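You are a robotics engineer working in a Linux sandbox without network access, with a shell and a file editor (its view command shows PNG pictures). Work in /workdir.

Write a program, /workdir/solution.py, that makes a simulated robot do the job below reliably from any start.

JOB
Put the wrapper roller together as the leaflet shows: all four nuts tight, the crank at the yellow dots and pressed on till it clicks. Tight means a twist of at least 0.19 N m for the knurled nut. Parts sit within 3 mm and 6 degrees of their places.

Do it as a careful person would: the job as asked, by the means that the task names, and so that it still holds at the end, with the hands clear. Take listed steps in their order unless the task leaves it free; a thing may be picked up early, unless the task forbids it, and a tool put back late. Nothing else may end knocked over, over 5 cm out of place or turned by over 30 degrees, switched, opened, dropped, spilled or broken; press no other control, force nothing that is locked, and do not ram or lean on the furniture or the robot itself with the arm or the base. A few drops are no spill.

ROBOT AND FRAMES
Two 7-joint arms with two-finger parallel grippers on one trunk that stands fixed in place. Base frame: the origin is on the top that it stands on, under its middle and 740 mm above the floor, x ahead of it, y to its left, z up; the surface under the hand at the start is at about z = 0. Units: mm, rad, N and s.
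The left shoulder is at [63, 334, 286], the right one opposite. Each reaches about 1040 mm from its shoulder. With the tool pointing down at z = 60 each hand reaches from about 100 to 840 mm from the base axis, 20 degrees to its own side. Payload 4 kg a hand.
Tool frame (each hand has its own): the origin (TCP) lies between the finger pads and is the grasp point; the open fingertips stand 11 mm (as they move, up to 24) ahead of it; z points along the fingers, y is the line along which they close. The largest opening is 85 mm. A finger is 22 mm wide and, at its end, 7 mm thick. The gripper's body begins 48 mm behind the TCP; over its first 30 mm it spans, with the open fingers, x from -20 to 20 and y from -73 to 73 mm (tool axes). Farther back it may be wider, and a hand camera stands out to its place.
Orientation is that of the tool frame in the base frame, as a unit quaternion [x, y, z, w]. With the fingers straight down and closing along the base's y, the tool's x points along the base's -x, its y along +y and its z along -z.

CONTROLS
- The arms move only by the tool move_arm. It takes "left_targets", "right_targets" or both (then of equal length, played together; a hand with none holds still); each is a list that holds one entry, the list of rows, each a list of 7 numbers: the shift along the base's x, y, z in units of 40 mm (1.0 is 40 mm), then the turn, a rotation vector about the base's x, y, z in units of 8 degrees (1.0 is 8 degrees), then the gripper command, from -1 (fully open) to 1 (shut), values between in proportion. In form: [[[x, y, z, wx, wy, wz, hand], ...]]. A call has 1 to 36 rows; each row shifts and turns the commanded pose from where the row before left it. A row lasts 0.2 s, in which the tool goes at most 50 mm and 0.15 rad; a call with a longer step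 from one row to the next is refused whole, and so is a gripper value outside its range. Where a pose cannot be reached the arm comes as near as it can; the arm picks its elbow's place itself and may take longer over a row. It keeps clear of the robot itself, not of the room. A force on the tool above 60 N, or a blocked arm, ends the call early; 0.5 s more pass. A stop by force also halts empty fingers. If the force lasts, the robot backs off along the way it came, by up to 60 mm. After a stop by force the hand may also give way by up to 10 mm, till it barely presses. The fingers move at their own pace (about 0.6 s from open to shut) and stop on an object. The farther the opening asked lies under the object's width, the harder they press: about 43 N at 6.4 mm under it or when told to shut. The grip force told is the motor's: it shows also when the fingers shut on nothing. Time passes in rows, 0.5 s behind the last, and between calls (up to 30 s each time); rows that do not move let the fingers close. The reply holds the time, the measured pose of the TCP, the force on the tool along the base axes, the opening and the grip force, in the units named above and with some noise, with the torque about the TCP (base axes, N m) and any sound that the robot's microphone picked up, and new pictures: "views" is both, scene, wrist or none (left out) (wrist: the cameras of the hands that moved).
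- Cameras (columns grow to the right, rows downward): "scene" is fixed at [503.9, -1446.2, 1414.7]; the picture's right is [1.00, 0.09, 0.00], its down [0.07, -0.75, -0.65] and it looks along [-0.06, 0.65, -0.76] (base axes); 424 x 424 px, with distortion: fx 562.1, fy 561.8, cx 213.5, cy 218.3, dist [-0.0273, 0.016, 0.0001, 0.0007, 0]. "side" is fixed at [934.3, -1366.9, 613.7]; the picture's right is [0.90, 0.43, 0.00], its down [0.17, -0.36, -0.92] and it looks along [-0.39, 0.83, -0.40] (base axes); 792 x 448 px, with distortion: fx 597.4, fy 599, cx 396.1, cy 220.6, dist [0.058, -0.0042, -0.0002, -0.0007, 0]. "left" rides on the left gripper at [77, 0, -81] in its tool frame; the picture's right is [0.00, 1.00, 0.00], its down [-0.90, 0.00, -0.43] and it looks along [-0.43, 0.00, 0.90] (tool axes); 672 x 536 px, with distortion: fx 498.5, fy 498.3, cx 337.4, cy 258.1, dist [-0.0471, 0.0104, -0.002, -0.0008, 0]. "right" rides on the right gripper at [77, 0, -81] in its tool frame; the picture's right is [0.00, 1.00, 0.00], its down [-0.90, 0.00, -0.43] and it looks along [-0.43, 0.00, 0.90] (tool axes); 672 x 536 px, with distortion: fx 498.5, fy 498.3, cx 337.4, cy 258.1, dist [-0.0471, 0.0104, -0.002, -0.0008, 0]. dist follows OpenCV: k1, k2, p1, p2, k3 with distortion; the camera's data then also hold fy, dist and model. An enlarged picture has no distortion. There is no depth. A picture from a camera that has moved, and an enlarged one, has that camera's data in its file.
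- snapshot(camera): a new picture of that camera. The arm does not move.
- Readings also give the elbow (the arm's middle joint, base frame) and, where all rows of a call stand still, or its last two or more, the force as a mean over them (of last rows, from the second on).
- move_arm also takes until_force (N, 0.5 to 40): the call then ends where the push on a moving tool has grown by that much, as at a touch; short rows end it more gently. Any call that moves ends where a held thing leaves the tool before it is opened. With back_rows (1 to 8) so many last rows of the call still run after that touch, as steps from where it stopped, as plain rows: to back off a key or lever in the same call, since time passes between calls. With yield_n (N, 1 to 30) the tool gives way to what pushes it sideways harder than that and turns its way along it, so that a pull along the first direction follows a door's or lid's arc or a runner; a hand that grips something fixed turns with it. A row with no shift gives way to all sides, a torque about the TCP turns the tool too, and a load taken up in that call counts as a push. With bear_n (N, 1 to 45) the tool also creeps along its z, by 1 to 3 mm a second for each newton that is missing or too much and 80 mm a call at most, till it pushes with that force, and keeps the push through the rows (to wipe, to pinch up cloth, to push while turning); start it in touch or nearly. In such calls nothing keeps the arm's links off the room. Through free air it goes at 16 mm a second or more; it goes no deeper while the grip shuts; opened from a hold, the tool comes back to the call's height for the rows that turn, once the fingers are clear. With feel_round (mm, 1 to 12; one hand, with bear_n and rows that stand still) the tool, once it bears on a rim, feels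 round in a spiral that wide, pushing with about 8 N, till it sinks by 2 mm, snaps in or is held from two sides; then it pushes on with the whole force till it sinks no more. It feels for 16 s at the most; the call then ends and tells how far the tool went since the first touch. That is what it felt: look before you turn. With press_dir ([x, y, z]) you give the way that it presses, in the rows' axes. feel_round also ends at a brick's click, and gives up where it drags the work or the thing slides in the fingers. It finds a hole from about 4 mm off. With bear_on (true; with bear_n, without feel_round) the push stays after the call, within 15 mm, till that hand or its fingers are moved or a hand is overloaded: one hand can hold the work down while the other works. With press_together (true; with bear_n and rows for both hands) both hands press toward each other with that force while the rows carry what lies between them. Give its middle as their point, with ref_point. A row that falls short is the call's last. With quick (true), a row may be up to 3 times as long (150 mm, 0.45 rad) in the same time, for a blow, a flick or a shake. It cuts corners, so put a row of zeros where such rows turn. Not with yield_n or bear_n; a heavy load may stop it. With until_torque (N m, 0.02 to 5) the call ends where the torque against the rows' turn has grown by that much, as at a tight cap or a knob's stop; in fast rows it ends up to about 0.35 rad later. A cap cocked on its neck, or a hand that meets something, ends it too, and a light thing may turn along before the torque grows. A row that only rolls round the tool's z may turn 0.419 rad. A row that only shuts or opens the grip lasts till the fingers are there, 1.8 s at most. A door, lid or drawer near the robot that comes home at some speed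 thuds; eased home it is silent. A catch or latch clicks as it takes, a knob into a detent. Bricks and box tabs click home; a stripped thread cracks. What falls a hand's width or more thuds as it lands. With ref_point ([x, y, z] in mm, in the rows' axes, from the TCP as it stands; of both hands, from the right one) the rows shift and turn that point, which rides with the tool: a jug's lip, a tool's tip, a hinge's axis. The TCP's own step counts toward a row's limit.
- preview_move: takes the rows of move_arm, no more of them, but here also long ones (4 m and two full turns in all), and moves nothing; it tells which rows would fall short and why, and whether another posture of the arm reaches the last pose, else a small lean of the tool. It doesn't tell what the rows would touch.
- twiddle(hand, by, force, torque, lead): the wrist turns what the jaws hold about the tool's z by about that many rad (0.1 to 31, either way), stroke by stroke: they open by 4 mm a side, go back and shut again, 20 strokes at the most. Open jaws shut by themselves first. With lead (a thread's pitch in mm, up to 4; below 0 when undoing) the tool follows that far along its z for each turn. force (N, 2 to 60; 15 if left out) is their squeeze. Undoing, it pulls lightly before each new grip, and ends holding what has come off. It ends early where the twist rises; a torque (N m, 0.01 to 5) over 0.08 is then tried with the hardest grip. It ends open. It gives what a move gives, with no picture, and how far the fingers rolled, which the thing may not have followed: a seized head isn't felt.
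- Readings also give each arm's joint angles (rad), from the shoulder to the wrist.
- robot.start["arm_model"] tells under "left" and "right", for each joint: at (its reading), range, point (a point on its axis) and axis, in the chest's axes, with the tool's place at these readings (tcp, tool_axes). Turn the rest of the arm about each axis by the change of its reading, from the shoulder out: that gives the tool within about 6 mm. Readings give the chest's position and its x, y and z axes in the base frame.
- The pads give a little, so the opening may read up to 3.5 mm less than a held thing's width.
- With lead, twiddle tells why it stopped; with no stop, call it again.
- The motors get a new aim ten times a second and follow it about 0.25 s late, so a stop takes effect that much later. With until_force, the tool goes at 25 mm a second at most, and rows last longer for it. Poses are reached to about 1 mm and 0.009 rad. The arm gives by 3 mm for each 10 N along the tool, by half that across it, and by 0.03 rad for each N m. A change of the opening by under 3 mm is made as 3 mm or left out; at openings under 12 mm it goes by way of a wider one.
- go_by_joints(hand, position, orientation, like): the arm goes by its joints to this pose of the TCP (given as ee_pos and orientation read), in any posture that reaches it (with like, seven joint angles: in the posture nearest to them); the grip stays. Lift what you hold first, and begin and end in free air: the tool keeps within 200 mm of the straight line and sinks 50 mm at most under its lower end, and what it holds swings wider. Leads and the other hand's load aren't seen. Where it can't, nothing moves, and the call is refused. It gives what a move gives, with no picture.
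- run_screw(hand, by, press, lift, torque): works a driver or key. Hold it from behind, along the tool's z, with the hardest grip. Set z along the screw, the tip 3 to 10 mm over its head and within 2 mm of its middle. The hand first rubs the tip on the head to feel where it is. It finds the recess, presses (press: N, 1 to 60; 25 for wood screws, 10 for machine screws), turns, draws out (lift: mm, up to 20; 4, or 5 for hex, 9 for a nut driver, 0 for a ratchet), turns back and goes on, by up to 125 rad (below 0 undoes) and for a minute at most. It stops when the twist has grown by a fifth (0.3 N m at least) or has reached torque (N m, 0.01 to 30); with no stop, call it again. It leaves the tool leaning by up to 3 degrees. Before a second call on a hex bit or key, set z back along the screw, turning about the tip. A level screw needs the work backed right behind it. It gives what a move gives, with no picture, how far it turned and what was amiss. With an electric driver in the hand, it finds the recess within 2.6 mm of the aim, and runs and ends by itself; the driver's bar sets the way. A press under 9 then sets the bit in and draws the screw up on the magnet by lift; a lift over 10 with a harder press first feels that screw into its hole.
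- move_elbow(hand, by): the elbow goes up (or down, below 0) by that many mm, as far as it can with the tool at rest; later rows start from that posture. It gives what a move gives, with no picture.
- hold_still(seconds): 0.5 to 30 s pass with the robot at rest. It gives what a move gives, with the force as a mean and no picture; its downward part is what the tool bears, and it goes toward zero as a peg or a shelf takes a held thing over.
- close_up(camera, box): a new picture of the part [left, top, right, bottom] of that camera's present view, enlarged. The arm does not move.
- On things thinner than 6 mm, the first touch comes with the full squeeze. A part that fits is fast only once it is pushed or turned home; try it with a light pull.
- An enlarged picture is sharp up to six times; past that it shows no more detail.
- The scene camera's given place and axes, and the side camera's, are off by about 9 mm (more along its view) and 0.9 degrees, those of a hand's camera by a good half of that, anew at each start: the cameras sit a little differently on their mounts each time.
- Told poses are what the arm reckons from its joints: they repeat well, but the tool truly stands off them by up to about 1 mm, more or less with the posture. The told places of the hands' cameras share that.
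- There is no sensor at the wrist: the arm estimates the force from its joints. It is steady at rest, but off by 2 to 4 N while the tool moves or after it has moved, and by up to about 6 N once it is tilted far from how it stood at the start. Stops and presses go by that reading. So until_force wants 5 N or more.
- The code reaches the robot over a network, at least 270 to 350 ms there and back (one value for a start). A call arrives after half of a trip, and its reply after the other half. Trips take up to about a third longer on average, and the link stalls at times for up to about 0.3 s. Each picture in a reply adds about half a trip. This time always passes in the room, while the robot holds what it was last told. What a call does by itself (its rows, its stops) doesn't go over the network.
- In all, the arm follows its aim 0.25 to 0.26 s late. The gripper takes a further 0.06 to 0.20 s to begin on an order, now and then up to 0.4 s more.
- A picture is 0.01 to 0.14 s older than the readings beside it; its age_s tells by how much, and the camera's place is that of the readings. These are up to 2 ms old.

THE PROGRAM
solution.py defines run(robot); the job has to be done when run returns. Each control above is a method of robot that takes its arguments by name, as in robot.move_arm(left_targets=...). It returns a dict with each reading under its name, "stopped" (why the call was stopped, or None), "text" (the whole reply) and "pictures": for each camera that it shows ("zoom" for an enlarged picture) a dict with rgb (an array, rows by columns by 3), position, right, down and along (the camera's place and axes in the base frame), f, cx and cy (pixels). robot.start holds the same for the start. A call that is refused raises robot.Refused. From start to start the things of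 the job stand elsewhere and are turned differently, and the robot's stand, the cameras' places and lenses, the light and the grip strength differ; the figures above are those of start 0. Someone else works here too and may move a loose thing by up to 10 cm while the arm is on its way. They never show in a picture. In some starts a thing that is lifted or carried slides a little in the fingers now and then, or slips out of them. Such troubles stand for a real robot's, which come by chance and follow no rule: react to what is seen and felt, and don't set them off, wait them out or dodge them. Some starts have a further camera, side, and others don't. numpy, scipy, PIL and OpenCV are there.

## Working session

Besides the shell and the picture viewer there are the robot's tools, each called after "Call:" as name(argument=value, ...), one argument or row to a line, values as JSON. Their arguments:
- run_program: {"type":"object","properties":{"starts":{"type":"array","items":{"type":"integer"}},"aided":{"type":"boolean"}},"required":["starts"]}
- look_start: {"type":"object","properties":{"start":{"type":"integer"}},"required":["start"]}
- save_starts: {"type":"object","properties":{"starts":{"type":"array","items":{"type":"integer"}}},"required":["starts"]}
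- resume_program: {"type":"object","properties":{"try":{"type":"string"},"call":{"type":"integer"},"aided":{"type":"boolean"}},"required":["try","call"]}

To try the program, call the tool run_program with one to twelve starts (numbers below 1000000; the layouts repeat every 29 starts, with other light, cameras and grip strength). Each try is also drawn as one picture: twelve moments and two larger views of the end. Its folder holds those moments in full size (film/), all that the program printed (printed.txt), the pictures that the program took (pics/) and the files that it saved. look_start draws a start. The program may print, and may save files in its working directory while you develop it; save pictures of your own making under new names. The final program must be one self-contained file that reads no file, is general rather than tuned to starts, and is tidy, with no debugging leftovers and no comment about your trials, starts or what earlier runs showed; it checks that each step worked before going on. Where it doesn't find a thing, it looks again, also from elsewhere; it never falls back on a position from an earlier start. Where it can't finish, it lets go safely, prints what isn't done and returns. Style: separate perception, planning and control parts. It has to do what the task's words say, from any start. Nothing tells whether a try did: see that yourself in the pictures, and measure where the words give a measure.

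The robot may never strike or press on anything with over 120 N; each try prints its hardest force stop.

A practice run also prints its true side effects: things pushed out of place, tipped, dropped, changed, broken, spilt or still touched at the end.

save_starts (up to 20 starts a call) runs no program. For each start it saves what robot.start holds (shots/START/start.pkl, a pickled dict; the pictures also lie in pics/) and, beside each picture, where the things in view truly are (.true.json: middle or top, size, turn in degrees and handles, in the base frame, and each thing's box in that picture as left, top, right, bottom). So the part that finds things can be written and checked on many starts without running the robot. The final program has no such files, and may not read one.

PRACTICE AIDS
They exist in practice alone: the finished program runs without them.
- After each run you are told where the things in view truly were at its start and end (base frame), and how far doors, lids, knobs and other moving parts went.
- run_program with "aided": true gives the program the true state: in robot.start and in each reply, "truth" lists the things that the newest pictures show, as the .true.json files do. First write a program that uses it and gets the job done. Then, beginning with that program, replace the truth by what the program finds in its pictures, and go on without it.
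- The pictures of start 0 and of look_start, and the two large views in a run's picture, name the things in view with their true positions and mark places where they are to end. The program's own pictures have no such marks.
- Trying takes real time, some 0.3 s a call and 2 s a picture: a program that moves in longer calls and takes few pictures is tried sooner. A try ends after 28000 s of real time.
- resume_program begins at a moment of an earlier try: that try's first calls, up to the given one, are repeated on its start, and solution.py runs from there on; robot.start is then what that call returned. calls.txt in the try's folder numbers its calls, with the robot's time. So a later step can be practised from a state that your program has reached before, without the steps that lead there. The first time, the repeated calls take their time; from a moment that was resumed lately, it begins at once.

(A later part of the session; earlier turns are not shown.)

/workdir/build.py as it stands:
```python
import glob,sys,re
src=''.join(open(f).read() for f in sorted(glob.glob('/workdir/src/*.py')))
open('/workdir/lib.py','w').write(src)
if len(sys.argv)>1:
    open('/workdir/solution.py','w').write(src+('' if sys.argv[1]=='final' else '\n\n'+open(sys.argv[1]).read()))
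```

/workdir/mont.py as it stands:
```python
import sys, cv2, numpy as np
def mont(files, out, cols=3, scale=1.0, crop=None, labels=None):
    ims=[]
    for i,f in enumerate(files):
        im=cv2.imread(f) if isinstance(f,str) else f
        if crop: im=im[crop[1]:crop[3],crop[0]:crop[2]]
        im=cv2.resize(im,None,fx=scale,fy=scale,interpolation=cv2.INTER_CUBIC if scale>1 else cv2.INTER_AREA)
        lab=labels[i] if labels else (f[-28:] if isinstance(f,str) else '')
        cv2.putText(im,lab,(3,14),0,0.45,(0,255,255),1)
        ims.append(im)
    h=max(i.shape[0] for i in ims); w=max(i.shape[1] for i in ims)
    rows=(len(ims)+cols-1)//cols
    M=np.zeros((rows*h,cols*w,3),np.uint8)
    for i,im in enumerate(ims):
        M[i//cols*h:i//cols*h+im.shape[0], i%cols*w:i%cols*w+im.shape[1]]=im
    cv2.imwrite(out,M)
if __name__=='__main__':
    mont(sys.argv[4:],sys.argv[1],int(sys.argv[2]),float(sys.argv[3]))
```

```bash
cd /workdir; cat src/e_planning.py
```

```text
# ======================================================================================
# PLANNING: what the arm can reach, and along which way
# ======================================================================================

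def tool_pose(position, facing, lean=0.0):
    """The tool with its camera facing a compass direction; a lean above 0 points the fingers that way too."""
    return pose(position) @ spin(Z, facing) @ spin(Y, -lean) @ TOOL_DOWN


class Kinematics:
    """One arm's joints, from the model that the robot tells."""

    def __init__(self, start, side):
        model = start["arm_model"][side]
        chest = pose(start["chest position"], np.array(start["chest axes"], float).T)
        self.at, self.limits = np.array(model["at"]), np.array(model["range"])
        self.points = place(chest, model["point"])
        self.axes = unit(np.array(model["axis"]) @ chest[:3, :3].T)
        self.tool = chest @ pose(model["tcp"], Rotation.from_matrix(np.array(model["tool_axes"]).T).as_matrix())
        self.shoulder = np.r_[self.points[0, :2], self.points[1, 2]]
        self.upper_arm, self.forearm = norm(self.points[3] - self.points[1]), norm(self.points[5] - self.points[3])
        self.hand_length = norm(self.tool[:3, 3] - self.points[5])
        self.spans = [np.sqrt(self.upper_arm ** 2 + self.forearm ** 2 + 2 * self.upper_arm * self.forearm * np.cos(bend))
                      for bend in self.limits[3, ::-1]]

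    def wrist(self, tool):
        return tool[:3, 3] - self.hand_length * tool[:3, 2]

    def slack(self, tool):
        """How far the wrist is from the nearest and the farthest that it can be from the shoulder."""
        span = norm(self.wrist(tool) - self.shoulder)
        return min(span - self.spans[0], self.spans[1] - span)

    def droop(self, tool):
        """The upper arm's angle from the upright with the elbow on top; about 0 the arm loses its way."""
        offset = self.wrist(tool) - self.shoulder
        span = norm(offset)
        cosine = (self.upper_arm ** 2 + span ** 2 - self.forearm ** 2) / (2 * self.upper_arm * span)
        return np.arccos(offset[2] / span) - np.arccos(np.clip(cosine, -1, 1))

    def bends(self, tool):
        """The last three joints' angles with the elbow on top; of the last, only its size."""
        offset, droop = self.wrist(tool) - self.shoulder, self.droop(tool)
        forearm = unit(offset - self.upper_arm * np.r_[np.sin(droop) * unit(offset[:2]), np.cos(droop)])
        side, hinge = unit(np.cross(Z, offset)), unit(np.cross(forearm, tool[:3, 2]))
        return np.arccos(np.clip([side @ hinge, forearm @ tool[:3, 2], -tool[:3, 1] @ hinge], -1, 1))

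    def forward(self, joints):
        """The tool's pose, and each joint's point and axis."""
        carried, points, axes = np.eye(4), [], []
        for point, axis, turn in zip(self.points, self.axes, joints - self.at):
            points.append(place(carried, point))
            axes.append(carried[:3, :3] @ axis)
            turned = spin(axis, turn)
            turned[:3, 3] = point - turned[:3, :3] @ point
            carried = carried @ turned
        return carried @ self.tool, np.array(points), np.array(axes)

    def solve(self, tool, seed, margin=0.04):
        """Joint angles near a seed that reach a pose, or None."""
        joints = np.array(seed, float)
        for _ in range(60):
            now, points, axes = self.forward(joints)
            error = np.r_[tool[:3, 3] - now[:3, 3], 300 * rotation_between(now, tool)]
            if norm(error) < 1:
                return joints
            jacobian = np.c_[np.cross(axes, now[:3, 3] - points), 300 * axes].T
            step = jacobian.T @ np.linalg.solve(jacobian @ jacobian.T + 100 * np.eye(6), error)
            joints = np.clip(joints + step * min(1, 0.4 / np.abs(step).max()), *(self.limits + (margin, -margin)).T)
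        return None

    def posture(self, tool):
        """A posture for a pose with the elbow up and the joints far from their ends, or None."""
        if self.slack(tool) < 0:
            return None
        bearing = np.arctan2(*(self.wrist(tool) - self.shoulder)[1::-1]) * np.sign(self.axes[0, 2])
        found = [self.solve(tool, [bearing, 0.6, 0, 1.5, roll, 1.0, twist])
                 for roll, twist in ((0, 0), (0, -2), (0, 2), (-1.3, 0), (1.3, 0))]
        found = [joints for joints in found if joints is not None]
        return min(found, key=lambda joints: norm(joints[[2, 2, 4, 6]])) if found else None

    def polar(self, tool):
        """A pose as seen from the shoulder: bearing, radius, height, lean (two numbers) and twist."""
        x, y, z = tool[:3, 3] - self.shoulder * (1, 1, 0)
        local = spin(Z, -np.arctan2(y, x)) @ tool @ TOOL_DOWN
        lean = unit(np.cross(Z, local[:3, 2])) * np.arccos(np.clip(local[2, 2], -1, 1))
        twist = heading(pose(turn=-lean) @ local) % (2 * np.pi)
        return np.array([np.arctan2(y, x), np.hypot(x, y), z, lean[0], lean[1], twist])

    def from_polar(self, values):
        bearing, radius, z, lean_x, lean_y, twist = values
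        return (pose(self.shoulder * (1, 1, 0)) @ spin(Z, bearing) @ pose((radius, 0, z), (lean_x, lean_y, 0))
                @ spin(Z, twist) @ TOOL_DOWN)

    def swings(self, start, goal):
        """Ways from pose to pose round the shoulder; the first ones keep the last joint off its end."""
        a, b = self.polar(start), self.polar(goal)
        other = b - np.r_[np.zeros(5), 2 * np.pi * np.sign(b[5] - a[5])]
        for end in (b, other):
            middle = (a + end) / 2
            for via in (middle, np.r_[end[0], a[1], middle[2:]], np.r_[a[0], end[1], middle[2:]],
                        np.r_[np.clip(middle[0], -0.8, 0.8), 330, middle[2:]]):
                path = []
                for first, last in ((a, via), (via, end)):
                    count = int(np.ceil(max(np.abs((last - first) / (0.2, 100, 100, 0.3, 0.3, 0.6)).max(), 1)))
                    path += [self.from_polar(first + (last - first) * k / count) for k in range(1, count + 1)]
                yield path

    def within_reach(self, tool, spare=12.0):
        """A pose, drawn toward the shoulder or pushed off it, and its lean eased, as far as the arm needs."""
        for _ in range(6):
            offset = self.wrist(tool) - self.shoulder
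            span = np.clip(norm(offset), self.spans[0] + spare, self.spans[1] - spare)
            radius = np.sqrt(max(span ** 2 - offset[2] ** 2, 0))
            tool = pose(np.r_[unit(offset[:2]) * radius - offset[:2], 0]) @ tool
            excess = self.bends(tool)[1] - self.limits[5, 1] + 0.07
            if excess < 0:
                break
            tool = nudged(tool, np.r_[0, 0, 0, -(0.6 * excess + 0.01) * unit(np.cross(Z, offset))], tool[:3, 3])
        return tool

    def effort(self, tool):
        """A cost for holding a pose, which grows as a joint nears its end or the arm loses its way; infinite out of reach."""
        slack = self.slack(tool)
        if slack < 6:
            return np.inf
        roll, bend, twist = self.bends(tool)
        if bend > self.limits[5, 1] - 0.1:
            return np.inf
        strains = [1.5 * (twist - 130 * DEG) / (50 * DEG), 0.5 * (1 - slack / 40), 2 * (0.15 - self.droop(tool)),
                   2 * (bend - 1.75), 3 * (0.35 - bend), 0.7 * (roll - 1.2)]
        return sum(max(strain, 0) for strain in strains)


def between(a, b, share):
    return pose(a[:3, 3] + share * (b[:3, 3] - a[:3, 3]), share * rotation_between(a, b)) @ pose(turn=a[:3, :3])


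def subdivided(path, stride=35.0):
    """The poses along a path after its first, at most a stride apart."""
    poses = []
    for a, b in zip(path, path[1:]):
        count = int(np.ceil(max(norm(b[:3, 3] - a[:3, 3]), 150 * norm(rotation_between(a, b)), 1) / stride))
        poses += [between(a, b, k / count) for k in range(1, count + 1)]
    return poses


def backed(tool, distance):
    return tool @ pose(-distance * Z)


def over_nut(nut, tool):
    """The tool upright on a nut, facing as it does."""
    return tool_pose(nut[:3, 3] + (2 + tip_reach(25)) * Z, heading(tool @ spin(Z, -np.pi / 2)) + np.pi / 2)


def hand_at(tool, opening):
    return Body(hand_shape(int(min(round(opening), FULL_OPENING))), tool)


def clearance(mover, bodies):
    return min([mover.gap_to(body) for body in bodies] + [30.0])


@dataclass
class World:
    """What is known to stand where."""
    room: list
    plate: Body = None
    loose: list = field(default_factory=list)
    fitted: dict = field(default_factory=dict)

    def bodies(self, *without):
        known = self.room + [self.plate] + self.loose + list(self.fitted.values())
        return [body for body in known if body is not None and body not in without]

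    def missing(self):
        """The kinds of which fewer are known than the steps need."""
        known = [body.kind for body in self.bodies()]
        return [kind for kind in PARTS if known.count(kind) < sum(step.kind == kind for step in STEPS)]

    def on_bench(self, point):
        x, y, _ = place(inverse(self.plate.pose), point).T
        return (np.abs(x) < 560) & (np.abs(y) < 400)

    def spots(self, pitch):
        """Points on the table about the plate, with nothing known on them."""
        spots = place(self.plate.pose, [(x, y, 0) for x in np.arange(-510, 511, pitch) for y in np.arange(-360, 361, pitch)])
        return spots[np.min([body.distance(spots + 5 * Z) for body in self.bodies()], 0) > 8]


@dataclass
class Grasp:
    """The tool's pose in a part's frame, the part's width there and the opening to come with."""
    tool: np.ndarray
    width: float
    opening: float
    cost: float


@dataclass
class Release:
    """A way to let a part go over the table: with one direction on top and from some height, to fall to a rest."""
    top: np.ndarray
    height: float
    rest: np.ndarray
    cost: float


def releases(kind, grasp):
    """For each rest that a grasp can give a part, the release that comes nearest to it."""
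    shape, back = PARTS[kind].shape, -grasp.tool[:3, 2]
    hand, tilts = hand_at(grasp.tool, grasp.width + 10).corners, np.arange(0, 90, 3)[:, None] * DEG
    for rest in PARTS[kind].rests:
        tops = unit(np.cos(tilts) * rest + np.sin(tilts) * unit(back - rest * (back @ rest)))
        bottom = (shape.corners @ tops.T).min(0)
        height = np.maximum(bottom + 1.5 - (hand @ tops.T).min(0), 0)
        fall = tops @ shape.skin.mean(0) - bottom
        for i in np.flatnonzero((tops @ back > 0.45) & (height < 4))[:1]:
            if i == 0 or grasp.width < 45 and fall[:i].max() < fall[i] < min(fall[i:i + 3][-1], fall[0] + 20):
                lean = np.arccos(min(tops[i] @ back, 1))
                yield Release(tops[i], height[i], rest, (fall[i] - fall[0]) / 1.5 + height[i] / 4 + 2 * lean ** 2)


class Planner:
    """Chooses viewpoints, grasps, places to put things and the ways between them."""

    LEANS = np.array([0, -10, 10, -20, 20, -32, 32, -45, 45, -58]) * DEG
    TRAVEL_HEIGHT = ROD_TOP + 18

    def __init__(self, kinematics, world):
        self.kinematics, self.world = kinematics, world
        self.failed = []

    def effort(self, tool):
        """A cost for working at a pose; it grows with each failure there."""
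        alike = sum(norm(tool[:3, 3] - other[:3, 3]) < 9 and norm(rotation_between(tool, other)) < 7 * DEG
                    for other in self.failed)
        return self.kinematics.effort(tool) + 2.0 * alike

    def viewpoints(self, mount, target, distance, facing, best_lean):
        """Tool poses from which the camera sees a point, first those that face and lean most nearly as asked."""
        found = []
        for way, lean, stretch in itertools.product(np.arange(0, 360, 20) * DEG, np.array([-22, -10, 2, 14, 26]) * DEG,
                                                    (1, 0.8)):
            tool = tool_pose((0, 0, 0), way, lean)
            tool[:3, 3] = target - place(tool @ mount, (0, 0, distance * stretch))
            cost = abs(lean - best_lean) + 3 * (1 - stretch) + 0.25 * abs(wrap(way - facing)) + self.kinematics.effort(tool)
            if np.isfinite(cost) and self.kinematics.slack(tool) > 20 and tool[2, 3] > self.TRAVEL_HEIGHT + 15 \
                    and abs(self.kinematics.polar(tool)[0]) < 1.5:
                found.append((cost, len(found), tool))
        for _, _, tool in sorted(found):
            eye, bodies = place(tool, mount[:3, 3]), self.world.bodies()
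            near = [body for body in bodies if body.distance(target[None])[0] > 5]
            if not any(body.hides(eye, target[None], 3)[0] for body in near) and self.room_for(tool, 85, bodies) > 25:
                yield tool

    @staticmethod
    def room_for(tool, opening, bodies, load=None):
        """The least gap between the hand with its load and some bodies; below 0 if the hand meets the table."""
        hand = hand_at(tool, opening)
        if hand.corners[:, 2].min() < 0.8:
            return -1.0
        return min([clearance(hand, bodies)] + ([clearance(load.at(tool @ load.pose), bodies)] if load else []))

    def headroom(self, tool, opening, load):
        """How far a pose lies below the height to travel at: over everything, or with a load just over what is near."""
        hand = hand_at(tool, opening)
        if load is None:
            return max(self.TRAVEL_HEIGHT - hand.corners[:, 2].min(), 0)
        points = np.vstack([place(tool, hand.shape.skin), place(tool @ load.pose, load.shape.skin)])
        floor = np.full(len(points), 10.0)
        for body in self.world.bodies():
            top = body.corners[:, 2].max()
            if top < 2 * ROD_TOP and norm((body.centre - tool[:3, 3])[:2]) < body.shape.radius + 300:
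                over = (points[:, :2] @ body.outline[:, :2].T + body.outline[:, 2]).max(1) < 18
                floor[over] = np.maximum(floor[over], top)
        return (floor + 15 - points[:, 2]).max()

    def routes(self, start, goal, opening, load):
        """Ways from pose to pose, up, across and down, that keep clear of all known bodies."""
        bodies, within_reach = self.world.bodies(), self.kinematics.within_reach

        def free(path, most):
            needed = min([most] + [self.room_for(tool, opening, bodies, load) - 2 for tool in (path[0], path[-1])])
            return all(self.room_for(tool, opening, bodies, load) >= needed for tool in subdivided(path))

        for extra in (0, 70, 180):
            first, last = (within_reach(pose((max(self.headroom(tool, opening, load), 0) + extra) * Z) @ tool)
                           for tool in (start, goal))
            if free([start, first], 8) and free([last, goal], 8):
                for swing in self.kinematics.swings(first, last):
                    tools = [first] + [within_reach(tool) for tool in (subdivided([first] + swing, 40) if load else swing)]
                    heights = np.array([tool[2, 3] + self.headroom(tool, opening, load) + extra * bool(load) for tool in tools])
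                    heights = np.r_[first[2, 3], maximum_filter1d(heights, 3 if load else 1)[1:-1], last[2, 3]]
                    heights = np.minimum(np.maximum.accumulate(heights), np.maximum.accumulate(heights[::-1])[::-1])
                    path = [within_reach(pose((height - tool[2, 3]) * Z) @ tool) for tool, height in zip(tools, heights)]
                    if free(path, 12):
                        yield path + [goal]

    def aloft(self, tool, opening, load):
        """A pose, raised till the hand and its load can swing over everything."""
        movers = [hand_at(tool, opening)] + ([load.at(tool @ load.pose)] if load else [])
        bottom = min(body.corners[:, 2].min() for body in movers)
        return self.kinematics.within_reach(pose(max(self.TRAVEL_HEIGHT + 70 - bottom, 0) * Z) @ tool)

    def home(self):
        """A pose in which the arm is at ease, pointing down over the table."""
        shoulder, middle = self.kinematics.shoulder, self.world.plate.centre if self.world.plate else 380 * X - 300 * Y
        bearing = np.arctan2(*(middle - shoulder)[1::-1])
        return tool_pose((*(shoulder[:2] + 400 * unit((middle - shoulder)[:2])), 340), bearing + np.pi)

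    def hops(self, joints, goal, opening, load):
        """Good postures, over a pose or else at home, into which the arm can swing by its joints."""
        arm, bodies = self.kinematics, self.world.bodies()
        for tool in (self.aloft(goal, opening, load), self.home()):
            posture = arm.posture(tool)
            if posture is not None:
                rooms = [self.room_for(arm.forward(joints + share * (posture - joints))[0], opening, bodies, load)
                         for share in np.linspace(0, 1, 25)]
                if min(rooms) > min(15, rooms[0] - 3):
                    yield posture

    def carries(self, body, grasp, goal):
        """Whether there is a way for a part from where it lies to a pose."""
        start, load = self.way_out(body, body.pose @ grasp.tool)[-1], body.at(inverse(grasp.tool))
        planner = Planner(self.kinematics, replace(self.world, loose=[b for b in self.world.loose if b is not body]))
        return next(planner.routes(start, goal @ grasp.tool, grasp.width, load), None) is not None

    def holds(self, body):
        """All grasps from above of a part as it lies, whatever the arm's reach and whatever stands round it."""
        skin, floor = place(body.pose, body.shape.skin), body.corners[:, 2].min() + 2
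        for lean, pinch, side in itertools.product(self.LEANS, PARTS[body.kind].pinches, (-1, 1)):
            axis = body.pose[:3, :3] @ pinch.axis
            slant = np.arcsin(np.clip(axis[2], -1, 1))
            if abs(slant) < 40 * DEG:
                askew = pose(place(body.pose, pinch.point), -slant * unit(np.cross(Z, axis)))
                edge = 9 * np.clip(lean / (40 * DEG), -1, 1)
                tool = tool_pose(((11 - abs(edge)) * abs(np.sin(lean)) - pinch.depth) * Z,
                                 np.arctan2(axis[1], axis[0]) + side * np.pi / 2, lean)
                tool = askew @ tool @ pose((-edge, 0, -tip_reach(pinch.width)))
                lack = floor - Body(finger_shape(round(pinch.width)), tool).corners[:, 2].min() + 6 * abs(slant)
                tool[:3, 3] += askew[:3, 2] * max(lack, 0) / np.cos(slant)
                x, y, z = place(inverse(tool), skin).T
                y = y[(np.abs(x) < 10) & (z < tip_reach(pinch.width) - 1) & (np.abs(y) < pinch.width / 2 + 4)]
                if len(y) and min(y.max(), -y.min()) > pinch.width / 2 - 3:
                    yield Grasp(inverse(body.pose) @ tool, pinch.width, pinch.width, pinch.cost + 2.5 * abs(lean))

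    def grasps(self, body):
        """The grasps of a part that the arm can reach, the easiest first."""
        found = [replace(grasp, cost=grasp.cost + self.effort(body.pose @ grasp.tool)) for grasp in self.holds(body)]
        return sorted((grasp for grasp in found if np.isfinite(grasp.cost)), key=lambda grasp: grasp.cost)

    @staticmethod
    def way_out(body, tool):
        """How a gripped part is lifted: off the table along the fingers, off anything else straight up."""
        if body.corners[:, 2].min() > 5:
            return [pose(height * Z) @ tool for height in (6, 28)]
        return [pose(6 * Z) @ backed(tool, distance) for distance in (0, 22)]

    def usable(self, body, grasp, others):
        """The grasp with the opening that leaves most room to go in and out, or None if there is no room."""
        tool = body.pose @ grasp.tool
        load = body.at(inverse(grasp.tool))
        for play, needed in ((20, 8), (14, 4), (9, 2)):
            opening = min(grasp.width + play, FULL_OPENING)
            room = min(self.room_for(backed(tool, distance), opening, others) for distance in (0, 30, 65))
            if room >= needed and hand_at(tool, opening).gap_to(body) > 0.5:
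                out = self.way_out(body, tool)[-1]
                carried = min(clearance(load.at(pose(rise * Z) @ out @ load.pose), others) for rise in (0, 25))
                if carried > min(2, clearance(body, others) - 1) and self.room_for(out, grasp.width, others) > 0:
                    return Grasp(grasp.tool, grasp.width, opening, grasp.cost + (20 - play) / 20)
        return None

    def fitting(self, step, grasp, others):
        """With a grasp, the best of a part's poses for letting it go at its seat: (cost, its turn) or None."""
        found = []
        for turn in PARTS[step.kind].turns:
            tool = self.world.plate.pose @ step.seat @ step.release @ turn @ grasp.tool
            way = self.world.plate.pose[:3, :3] @ step.way
            stages = [pose(way * share * (step.entry + 5)) @ tool for share in (0, 0.3, 0.6, 1)]
            lean = np.arccos(np.clip(-tool[2, 2], -1, 1))
            cost = max(map(self.effort, stages))
            if step.kind == "nut":
                cost = max(cost, self.kinematics.effort(over_nut(self.world.plate.pose @ step.seat, tool)))
            if lean < 36 * DEG and np.isfinite(cost):
                found.append((cost, len(found), turn, stages))
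        for cost, _, turn, stages in sorted(found):
            room = min(self.room_for(tool, grasp.width + 5, others) for tool in stages)
            if room > 0.5:
                return cost + 0.5 * max(0, 1 - room / 5), turn
        return None

    def over_seat(self, step, turn):
        """The pose that a part is carried to before it goes down to its seat."""
        plate = self.world.plate.pose
        there = plate @ pose((step.entry + 12) * np.array(step.way)) @ step.seat @ step.release @ turn
        return pose(max(ROD_TOP + 15 - place(there, PARTS[step.kind].shape.corners)[:, 2].min(), 0) * Z) @ there

    def direct(self, body, step, others):
        """The best grasp that takes an upright part straight to its seat: (cost, grasp) or None."""
        best, trials = None, 4
        for grasp in self.grasps(body) if tilt_of(body) < 30 * DEG else []:
            if not trials or best and grasp.cost >= best[0]:
                break
            fit = self.fitting(step, grasp, others)
            grasp = fit and self.usable(body, grasp, others)
            if grasp and (not best or grasp.cost + fit[0] < best[0]):
                if self.carries(body, grasp, self.over_seat(step, fit[1])):
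                    best = grasp.cost + fit[0], grasp
                else:
                    trials -= 1
        return best

    def serves(self, step):
        """Whether the arm can do a step at all, given a part that lies well."""
        part = resting(step.kind, PARTS[step.kind].rests[0], np.zeros(3), 0)
        others = self.world.bodies(*self.world.loose)
        fits = (self.fitting(step, grasp, others) for grasp in self.holds(part))
        return any(fit and fit[0] < 3 for fit in fits)

    def free_spots(self, body, taker):
        """Roomy spots on the table within easy reach of this arm and of the taker, the best first."""
        world, size = self.world, body.shape.radius
        spots = world.spots(35)
        room = np.min([other.distance(spots + 10 * Z) for other in world.bodies(body)], 0) - size
        elbow_room = np.min([other.distance(spots + height * Z) for other in world.room for height in (100, 250)], 0)
        strain = np.max([np.abs(norm((spots - p.kinematics.shoulder)[:, :2]) - 440) for p in (self, taker)], 0) / 200
        cost = (strain + strain ** 4 + norm(spots - body.centre) / 400 - np.minimum(room, 50) / 25
                - np.minimum(elbow_room, 200) / 100)
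        x, y, _ = place(inverse(world.plate.pose), spots).T
        safe = (room > min(8, 30 - 0.6 * size)) & (elbow_room > 90) & (np.abs(x) + size < 385) & (y - size > -250) & (y < 200)
        spots = spots[safe][np.argsort(cost[safe])]
        while len(spots):
            yield spots[0]
            spots = spots[norm(spots - spots[0]) > 55]

    def shelf(self, body, grasp, release, taker, handy):
        """Where to let a part go so that it comes to lie handy: (the part at rest, its pose on release) or None."""
        others, trials = self.world.bodies(body), 5
        for spot in itertools.islice(self.free_spots(body, taker), 10):
            options = [pose(release.height * Z) @ resting(body.kind, release.top, spot, yaw).pose
                       for yaw in np.arange(0, 360, 30) * DEG]
            for there in sorted(options, key=lambda option: self.effort(option @ grasp.tool))[:8:2]:
                tool = there @ grasp.tool
                room = min(self.room_for(backed(tool, distance), grasp.width + 10, others) for distance in (0, 25, 50))
                if trials and self.effort(tool) < 0.6 and min(room, clearance(body.at(there), others)) > 8:
                    turn = upward(there[:3, :3] @ release.rest) @ there @ inverse(upward(release.rest))
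                    put = resting(body.kind, release.rest, spot, heading(turn))
                    if handy(put) and self.carries(body, grasp, backed(tool, 35) @ inverse(grasp.tool)):
                        return put, there
                    trials -= 1
        return None

    def regrasps(self, body, others):
        """The grasps of a part with their releases: (its tier afterwards, grasp, release), the most upright first."""
        options = [(PARTS[body.kind].tier(release.rest), grasp.cost + release.cost, grasp, release)
                   for grasp in self.grasps(body) for release in releases(body.kind, grasp)]
        options.sort(key=lambda option: option[:2])
        for tier, alike in itertools.groupby(options, lambda option: option[0]):
            usable = ((tier, self.usable(body, grasp, others), release) for _, _, grasp, release in alike)
            yield from itertools.islice((option for option in usable if option[1]), 5)

    def goes_on(self, body, step, others):
        """Whether the arm can take a part to its seat, or else set it down more upright."""
        tier = PARTS[body.kind].tier(body.pose[2, :3])
        if tier == 0:
            return self.direct(body, step, others) is not None
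        return next(self.regrasps(body, others), [tier])[0] < tier

    def relay(self, body, step, taker):
        """How to set a part down so that a taker gets on with a step (if any): (grasp, how to put it down) or None."""
        others = self.world.bodies(body)
        for _, grasp, release in self.regrasps(body, others):
            put = self.shelf(body, grasp, release, taker, lambda put: step is None or taker.goes_on(put, step, others))
            if put:
                return grasp, put
        return None

    def blockers(self, body):
        """The loose neighbours that keep a part from being gripped, first those that alone do so."""
        def grippable(*without):
            return any(self.usable(body, grasp, self.world.bodies(body, *without)) for grasp in self.grasps(body))

        near = [other for other in self.world.loose if other is not body and other.gap_to(body, 80) < 80]
        if grippable() or not grippable(*near):
            return []
        return sorted(near, key=lambda other: (not grippable(other), other.gap_to(body, 80)))
```

```bash
cd /workdir; cat x_dev.py devlib.py ev.sh t11.py; cat /tmp/d.py 2>/dev/null | head -60
```

```text
import pickle,time,json,os,sys,traceback,random
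np.set_printoptions(precision=2,suppress=True,linewidth=200)
CFG=json.load(open('/workdir/cfg.json'))
START=int(os.getcwd().split('start')[-1])
CFG.update(next((v for k,v in sorted(CFG.get('from',{}).items(),key=lambda kv:-int(kv[0])) if START>=int(k)),{}))
_log=open('log.txt','w'); _trace=open('trace.txt','w'); G={}
def log(*w):
    print(*[round(float(x),2) if isinstance(x,(float,np.floating)) else x for x in w],file=_log,flush=True)
    if w[0] in('LOST','SETBACK') and 'job' in G: save(G['job'],G['robot'],'e%d'%G['robot'].n)
class Counted:
    def __init__(s,robot,n=0):
        s.r,s.n,s.start,s.Refused=robot,n,robot.start,robot.Refused; s.last=robot.start
        s.truth=[]; s.rng=random.Random(START); s.drops=CFG.get('chaos',0) if START>=CFG.get('chaos_from',1000) else 0
    def __getattr__(s,name):
        f=getattr(s.r,name)
        def call(**k):
            job=G.get('job'); h=job and job.hand
            if s.drops and h and h.load and name=='move_arm' and len(k)==1 and s.last[h.side+'_finger_gap']>h.width-4 and s.rng.random()<CFG.get('rate',0.04):
                rows=k[h.side+'_targets'][0]; cut=s.rng.randrange(len(rows)); s.drops-=1; s.n+=3
                f(**{h.side+'_targets':[rows[:cut]+[[0]*6+[rows[0][6]]]]}); r=f(**{h.side+'_targets':[[[0]*6+[1-2*(h.width+6)/85]]*4]})
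                log('CHAOS',h.load.kind,r[h.side+'_ee_pos'],'call',s.n)
                r=f(**{h.side+'_targets':[[[0]*6+[rows[0][6]]]]}); r['stopped']=r['stopped'] or 'the held thing left the tool'; s.last=r; return r
            s.n+=1
            r=f(**k)
            if r.get('truth') and r.get('pictures'): s.truth=r['truth']
            if 'time_s' in r:
                s.last=r; d=h.side if h else 'right'
                print(s.n,name,r['time_s'],r[d+'_ee_pos'],r[d+'_joint angles'],r[d+'_finger_gap'],r[d+'_gripper_force'],r[d+'_wrist_force'],str(r['stopped'])[:60],file=_trace,flush=True)
            return r
        return call
SH={'stand':None,'plate':PLATE,'cradle':CRADLE,'leaflet':LEAFLET,'wall':WALL,**{k:p.shape for k,p in PARTS.items()}}
def enc(b): return b and (b.kind,b.pose)
def dec(e): return e and Body(SH[e[0]],e[1],e[0])
def save(job,robot,tag):
    w=job.world
    d=dict(n=robot.n,room=[enc(b) for b in w.room[1:]],plate=enc(w.plate),loose=[enc(b) for b in w.loose],fitted={k:enc(b) for k,b in w.fitted.items()},grey=job.grey,side=job.hand.side,
      hands={h.side:dict(err=h.mount_error,load=enc(h.load),width=h.width,aim=h.arm.aim,command=h.arm.command,reading={k:v for k,v in robot.last.items() if k!='pictures'}) for h in (job.left,job.right)},start=robot.start)
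    pickle.dump(d,open(f'ck_{tag}.pkl','wb')); log('== CHECKPOINT',tag,'call',robot.n,'t',robot.last['time_s'],'real',round(time.time()-T0))
def restore(robot,path):
    d=pickle.load(open(path,'rb')); now=robot.start; robot.start=d['start']; robot.n=d['n']; job=Job(robot); w=job.world
    w.room+=[dec(e) for e in d['room']]; w.plate=dec(d['plate']); w.loose+=[dec(e) for e in d['loose']]; w.fitted.update({k:dec(e) for k,e in d['fitted'].items()}); job.grey=d['grey']
    for h in (job.left,job.right):
        e=d['hands'][h.side]; h.mount_error,h.load,h.width=e['err'],dec(e['load']),e['width']; h.arm.command,h.arm.reading=e['command'],now; robot.last=now; h.arm.aim=h.arm.tool; h.calibrated=norm(h.mount_error[:3,3])>0
        if h.side==d['side']: job.hand=h
    return job
T0=time.time()
NAME={'side frame':'frame','bridge bar':'bar','bearing block':'block','dough ramp':'ramp','knurled nut':'nut','crank':'crank','drive roller':'drive roller','pressure roller':'pressure roller'}
def run(robot):
    robot=Counted(robot); G['robot']=robot
    try:
        if CFG.get('resume'): job=G['job']=restore(robot,'/workdir/runs/'+CFG['resume'])
        else: job=G['job']=Job(robot); job.prepare(); save(job,robot,'0')
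        for i,step in enumerate(STEPS[:CFG.get('steps',99)]):
            if step.name not in job.world.fitted:
                log('STEP',step.name,'call',robot.n); job.do(step); save(job,robot,str(i+1))
        if CFG.get('extra'): exec(open('/workdir/'+CFG['extra']).read(),dict(globals(),job=job,robot=robot))
        else: job.hand.park()
    except Exception as e:
        log(traceback.format_exc()[-900:]); print('FAILED',repr(e))
import json,cv2,pickle,numpy as np
from lib import *
np.set_printoptions(precision=2,suppress=True,linewidth=170)
def loadpic(f):
    d=json.load(open(f[:-4]+'.json')); d['rgb']=cv2.imread(f)[:,:,::-1].copy(); return d
def draw(view,bodies,img=None,s=1,col=(0,255,0),blockers=()):
    if img is None: img=cv2.resize(view.rgb[:,:,::-1].copy(),None,fx=s,fy=s,interpolation=cv2.INTER_CUBIC)
    for b in bodies:
        _,px,_=view.trace(b,blockers)
        for x,y in (px+.5)*s-.5:
            img[int(round(y)),int(round(x))]=col
    return img
import glob
from mont import mont
def survey(r):
    d=pickle.load(open(glob.glob(f'runs/{r}/survey.pkl')[0],'rb'))
    vs=[View(s['pic'],d['err'],Body(finger_shape(85),s['tool'])) for s in d['shots']]
    return d,vs,Body(PLATE,d['plate'],'plate')
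RUNS=['011_start10','012_start2','012_start25','012_start28','013_start0','013_start5','013_start13','013_start6','013_start20']
TRUTH=pickle.load(open('/workdir/truth.pkl','rb'))
NAME={'side frame':'frame','bridge bar':'bar','bearing block':'block','dough ramp':'ramp','knurled nut':'nut','crank':'crank','drive roller':'drive roller','pressure roller':'pressure roller'}
def truth_bodies(s):
    out=[]
    for t in TRUTH[s%29]:
        k=NAME[t['name']]
        if k in('crank','drive roller','pressure roller'): continue
        out.append(Body(PARTS[k].shape,pose((*t['centre'][:2],0),(0,0,t['yaw']*DEG)),k))
    return out
def crop(view,body,size=160,others=(),pad=1.5):
    c=view.project(body.centre); r=body.shape.radius*view.scale(body.centre)*pad; s=size/(2*r)
    A=np.array([[s,0,size/2-s*c[0]],[0,s,size/2-s*c[1]]])
    im=cv2.warpAffine(view.rgb[:,:,::-1].copy(),A,(size,size),flags=cv2.INTER_CUBIC)
    for b,col in [(body,(0,255,0))]+[(o,(255,0,255)) for o in others]:
        for x,y in view.trace(b)[1]@A[:,:2].T+A[:,2]:
            if 0<=x<size-1 and 0<=y<size-1: im[int(round(y)),int(round(x))]=col
    return im
def truth_world(s):
    st=pickle.load(open(f'/workdir/shots/{s}/start.pkl','rb')); K=Kinematics(st,'right')
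    stand=Body(stand_shape([K.shoulder,Kinematics(st,'left').shoulder]),np.eye(4),'stand')
    R={NAME[t['name']]:t for t in TRUTH[s]}; a,b=np.array(R['drive roller']['centre']),np.array(R['pressure roller']['centre'])
    c=place(spin(Z,45*DEG),(a+b)/2); u=round((c[0]-25)/50)*50+25; v=round((c[1]-167-30)/50)*50+30
    plate=Body(PLATE,spin(Z,-45*DEG)@pose((u,v,0)),'plate'); yaw=spin(Z,(R['drive roller']['yaw']-90)*DEG)
    room=[stand,Body(CRADLE,pose((*((a+b)/2)[:2],0))@yaw,'cradle'),Body(LEAFLET,plate.pose@pose((0,255,0)),'leaflet'),Body(WALL,plate.pose@pose((0,255,0)),'wall')]
    loose=truth_bodies(s)+[Body(PARTS[k].shape,pose(R[k]['centre'])@yaw,k) for k in ('drive roller','pressure roller')]
    return K,World(room,plate,loose)
SH={'plate':PLATE,'cradle':CRADLE,'leaflet':LEAFLET,'wall':WALL,**{k:p.shape for k,p in PARTS.items()}}
class CK:
    def __init__(s,path,side='right'):
        s.d=d=pickle.load(open('/workdir/runs/'+path,'rb')); s.dir='/workdir/runs/'+path.split('/')[0]; s.side=side
        s.err=d['hands'][side]['err']; dec=lambda e:e and Body(SH[e[0]],e[1],e[0])
        s.world=World([dec(e) for e in d['room']],dec(d['plate']),[dec(e) for e in d['loose']],{k:dec(e) for k,e in d['fitted'].items()})
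        s.mount=inverse(Arm(type('R',(),{'start':d['start']}),side).tool)@told_camera(d['start']['pictures'][side]); s.load=dec(d['hands'][side]['load']); s.grey=d['grey']
    def view(s,n,gap=85):
        pic=loadpic(n if isinstance(n,str) else f'{s.dir}/pics/{n:03d}_{s.side}.png'); return View(pic,s.err,Body(finger_shape(gap),told_camera(pic)@inverse(s.mount)))
def full(c):
    st=c.d['start']; K=Kinematics(st,c.side)
    c.world.room.insert(0,Body(stand_shape([Kinematics(st,s).shoulder for s in('right','left')]),np.eye(4),'stand')); return Planner(K,c.world)
#!/bin/bash
# ev.sh RUN starts... : the events of some tries
r=$1; shift
for s in "$@"; do echo "== $s"; grep -E "STEP|BENCH|LOST|SETBACK|fallen|put down|RELAY|hop|preview|CHAOS|Error|NUDGE|crank hangs" runs/${r}_start$s/log.txt | awk '/^STEP/{s=$0;next} {if(s!="")print s; s=""; print}' | sed 's/ would fall short: row [0-9, ]*(/ /; s/ (1 is at the shoulder)//; s/; short by.*//; s/  */ /g' | cut -c1-130 | uniq -c | sed 's/^ *1 //' | head -${N:-40}; done
from devlib import *
import sys,time
def calviews(run):
    c=CK(run+'/ck_0.pkl'); fs=sorted(f for f in glob.glob(c.dir+'/pics/*_right.png'))[1:8]; c.err=np.eye(4)
    vs=[c.view(f) for f in fs]; return c,vs
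if __name__=='__main__':
  for run in sys.argv[1:]:
    c,vs=calviews(run); p=find_plate(vs[0]); t0=time.time()
    print(run,[len(find_dots(v)) for v in vs[1:]],p.pose[:3,3])
    err,pl=calibrate(vs[1:],p,[]); print('  ',err[:3,3],Rotation.from_matrix(err[:3,:3]).as_rotvec()/DEG,pl.pose[:3,3],heading(pl.pose)/DEG,np.array([v.support(pl) for v in vs[1:]]),round(time.time()-t0))
    if len(sys.argv)==2:
        ims=[draw(v,[pl]) for v in vs[1:]]
        for v,im in zip(vs[1:],ims):
            for d in find_dots(v): cv2.circle(im,tuple(np.round(d).astype(int)),5,(255,0,255),2)
        cv2.imwrite('v/cal.png',cv2.resize(np.vstack([np.hstack(ims[:3]),np.hstack(ims[3:])]),None,fx=.8,fy=.8,interpolation=cv2.INTER_AREA))
import sys; sys.path.insert(0,'/workdir')
from devlib import *
D=pickle.load(open('/tmp/pads.pkl','rb'))
def pads(face=42.5,near=11,far=-11,tip=11.2,rear=-26.3,rub=1.4,metal=7):
    return Shape(mirrored(box((far,near),(face,face+rub),(rear,tip)),Y)+mirrored(box((far,near),(face+rub+.25,face+metal),(rear,tip)),Y),pitch=0.7)
PADS=pads(); E=[]; ims=[]
for run,pic,err,tool,s in D:
    v=View(pic,err,Body(Shape([box((0,1),(0,1),(-300,-299))]),tool)); b=Body(PADS,tool); v.mount_error=err
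    g=[b.at(tool@pose(t)) for t in itertools.product(np.arange(-4,4.1,1),repeat=3)]; g.sort(key=lambda q:-v.evidence(q,b))
    fits=[refine([v],q,np.array([3,3,3,.02,.02,.02]),0.8,axes=tool[:3,:3],rounds=8) for q in g[:6]]
    def sup(q):
        _,px,n=v.trace(q); o,w=v.nearest_edges(px,n,2); return (w*(abs(o)<0.8)).mean()
    q=max(fits,key=sup); e=pose_error(np.eye(4),inverse(tool)@q.pose)*[1,1,1,57.3,57.3,57.3]; print(run,round(s,2),e,round(sup(q),2),[round(sup(f),2) for f in fits]); E.append(e)
    if len(ims)<2:
        im=cv2.resize((np.clip(v.rgb[:,:,::-1]/255.,0,1)**0.6*255).astype(np.uint8),None,fx=3,fy=3,interpolation=cv2.INTER_CUBIC); im=draw(v,[q],im,3); ims.append(np.hstack([im[950:,:620],im[950:,-620:]]))
print(np.median(E,0),np.std(E,0)); cv2.imwrite('v/f.png',np.vstack(ims))
```

```bash
cd /workdir; export OMP_NUM_THREADS=1 OPENBLAS_NUM_THREADS=1; python3 build.py; cat /tmp/c.py | head -30; ls runs | tail -30 | tr '\n' ' '; timeout 500 python3 /tmp/d.py | cut -c1-110
```

```text
import sys; sys.path.insert(0,'/workdir')
from t11 import *
import os,copy
D=[]
for run in sorted(r.split('/')[1] for r in glob.glob('runs/03[012]_*/ck_0.pkl')):
    try:
        c,vs=calviews(run); p=find_plate(vs[0]); err,pl=calibrate(vs[1:],p,[])
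    except Exception as e: print(run,'x'); continue
    v=copy.copy(vs[1]); [v.__dict__.pop(k,None) for k in ('smooth','slopes','grain','edge_maps')]; v.rgb=np.median([u.rgb for u in vs],0).astype(np.uint8)
    D.append((run,v,min(u.support(pl) for u in vs[1:])))
pickle.dump([(r,dict(rgb=v.rgb,position=v.told[:3,3],right=v.told[:3,0],down=v.told[:3,1],along=v.told[:3,2],f=v.focal[0],fy=v.focal[1],cx=v.middle[0],cy=v.middle[1],dist=v.bend),v.mount_error,v.hand.pose,s) for r,v,s in D],open('/tmp/pads.pkl','wb')); print(len(D),[round(d[2],2) for d in D])
030_start0 030_start1001 030_start1002 030_start1003 030_start1004 030_start11 030_start2 030_start28 030_start4 030_start5 030_start8 030_start9 031_start33 031_start35 031_start39 031_start42 031_start46 031_start49 032_start0 032_start11 032_start2002 032_start2003 032_start2004 032_start2005 032_start2007 032_start2008 032_start25 032_start28 032_start5 032_start9 030_start0 0.82 [ 0.77 -0.83 -0.63 -0.03 -0.18  0.03] 0.47 [np.float64(0.46), np.float64(0.46), np.float64(0.4
030_start1001 0.75 [ 0.21 -0.95 -0.04  0.07 -0.23 -0.12] 0.47 [np.float64(0.47), np.float64(0.47), np.float64(
030_start1002 0.71 [ 0.43 -0.28 -0.01  0.06 -0.13  0.09] 0.45 [np.float64(0.43), np.float64(0.29), np.float64(
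030_start1003 0.87 [ 1.1   0.92 -0.89  0.09 -0.11  0.16] 0.39 [np.float64(0.39), np.float64(0.38), np.float64(
030_start1004 0.76 [-0.26 -0.32  0.07  0.01 -0.1  -0.08] 0.48 [np.float64(0.46), np.float64(0.26), np.float64(
030_start11 0.88 [ 0.74 -0.75 -0.85 -0.05 -0.16  0.04] 0.43 [np.float64(0.42), np.float64(0.42), np.float64(0.
030_start2 0.85 [ 0.02  0.27 -0.77 -0.04 -0.11  0.01] 0.5 [np.float64(0.5), np.float64(0.5), np.float64(0.5), 
030_start28 0.81 [ 1.19  1.16 -0.78  0.06 -0.15  0.36] 0.53 [np.float64(0.52), np.float64(0.52), np.float64(0.
030_start4 0.83 [ 0.81  0.43 -0.57  0.09 -0.05 -0.05] 0.45 [np.float64(0.45), np.float64(0.27), np.float64(0.4
030_start5 0.82 [-0.17 -0.27 -0.42 -0.02 -0.09 -0.05] 0.47 [np.float64(0.46), np.float64(0.46), np.float64(0.4
030_start9 0.82 [ 0.46  0.14 -0.85  0.07  0.02 -0.34] 0.44 [np.float64(0.44), np.float64(0.43), np.float64(0.4
031_start33 0.75 [-0.01 -0.44  0.08 -0.03 -0.26 -0.  ] 0.51 [np.float64(0.29), np.float64(0.51), np.float64(0.
031_start35 0.77 [-0.01  0.06  0.22 -0.13 -0.2   0.11] 0.48 [np.float64(0.48), np.float64(0.47), np.float64(0.
031_start39 0.8 [ 0.9  -0.38 -0.18  0.03 -0.26  0.16] 0.39 [np.float64(0.39), np.float64(0.39), np.float64(0.3
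031_start46 0.82 [ 0.26  0.89 -1.28  0.01 -0.11  0.07] 0.41 [np.float64(0.41), np.float64(0.4), np.float64(0.4
032_start0 0.8 [ 0.76 -0.89 -0.37 -0.04 -0.18 -0.06] 0.47 [np.float64(0.46), np.float64(0.46), np.float64(0.46
032_start11 0.9 [ 0.87 -1.09 -1.   -0.05 -0.19 -0.17] 0.43 [np.float64(0.43), np.float64(0.32), np.float64(0.4
032_start2003 0.3 [-0.89 -2.43 -1.74 -0.13 -0.01 -1.15] 0.41 [np.float64(0.41), np.float64(0.41), np.float64(0
032_start2004 0.8 [ 0.88  0.05 -0.06 -0.15 -0.08 -0.07] 0.45 [np.float64(0.44), np.float64(0.45), np.float64(0
032_start2007 0.8 [-0.06  0.35 -0.61  0.05 -0.03  0.27] 0.5 [np.float64(0.5), np.float64(0.5), np.float64(0.5)
032_start2008 0.78 [ 1.15 -0.88 -0.21  0.   -0.24 -0.05] 0.48 [np.float64(0.48), np.float64(0.48), np.float64(
032_start25 0.8 [ 0.75  0.38 -1.12 -0.04 -0.18 -0.1 ] 0.46 [np.float64(0.46), np.float64(0.46), np.float64(0.3
032_start28 0.79 [ 0.95  0.82 -0.94  0.05 -0.13  0.23] 0.51 [np.float64(0.5), np.float64(0.5), np.float64(0.51
032_start5 0.83 [-0.13 -0.32 -0.76 -0.02 -0.05 -0.14] 0.48 [np.float64(0.47), np.float64(0.48), np.float64(0.4
032_start9 0.81 [ 0.83 -0.08 -0.66  0.06 -0.02 -0.4 ] 0.46 [np.float64(0.45), np.float64(0.45), np.float64(0.4
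[ 0.74 -0.27 -0.63  0.   -0.13 -0.05] [0.53 0.77 0.47 0.07 0.08 0.28]
```

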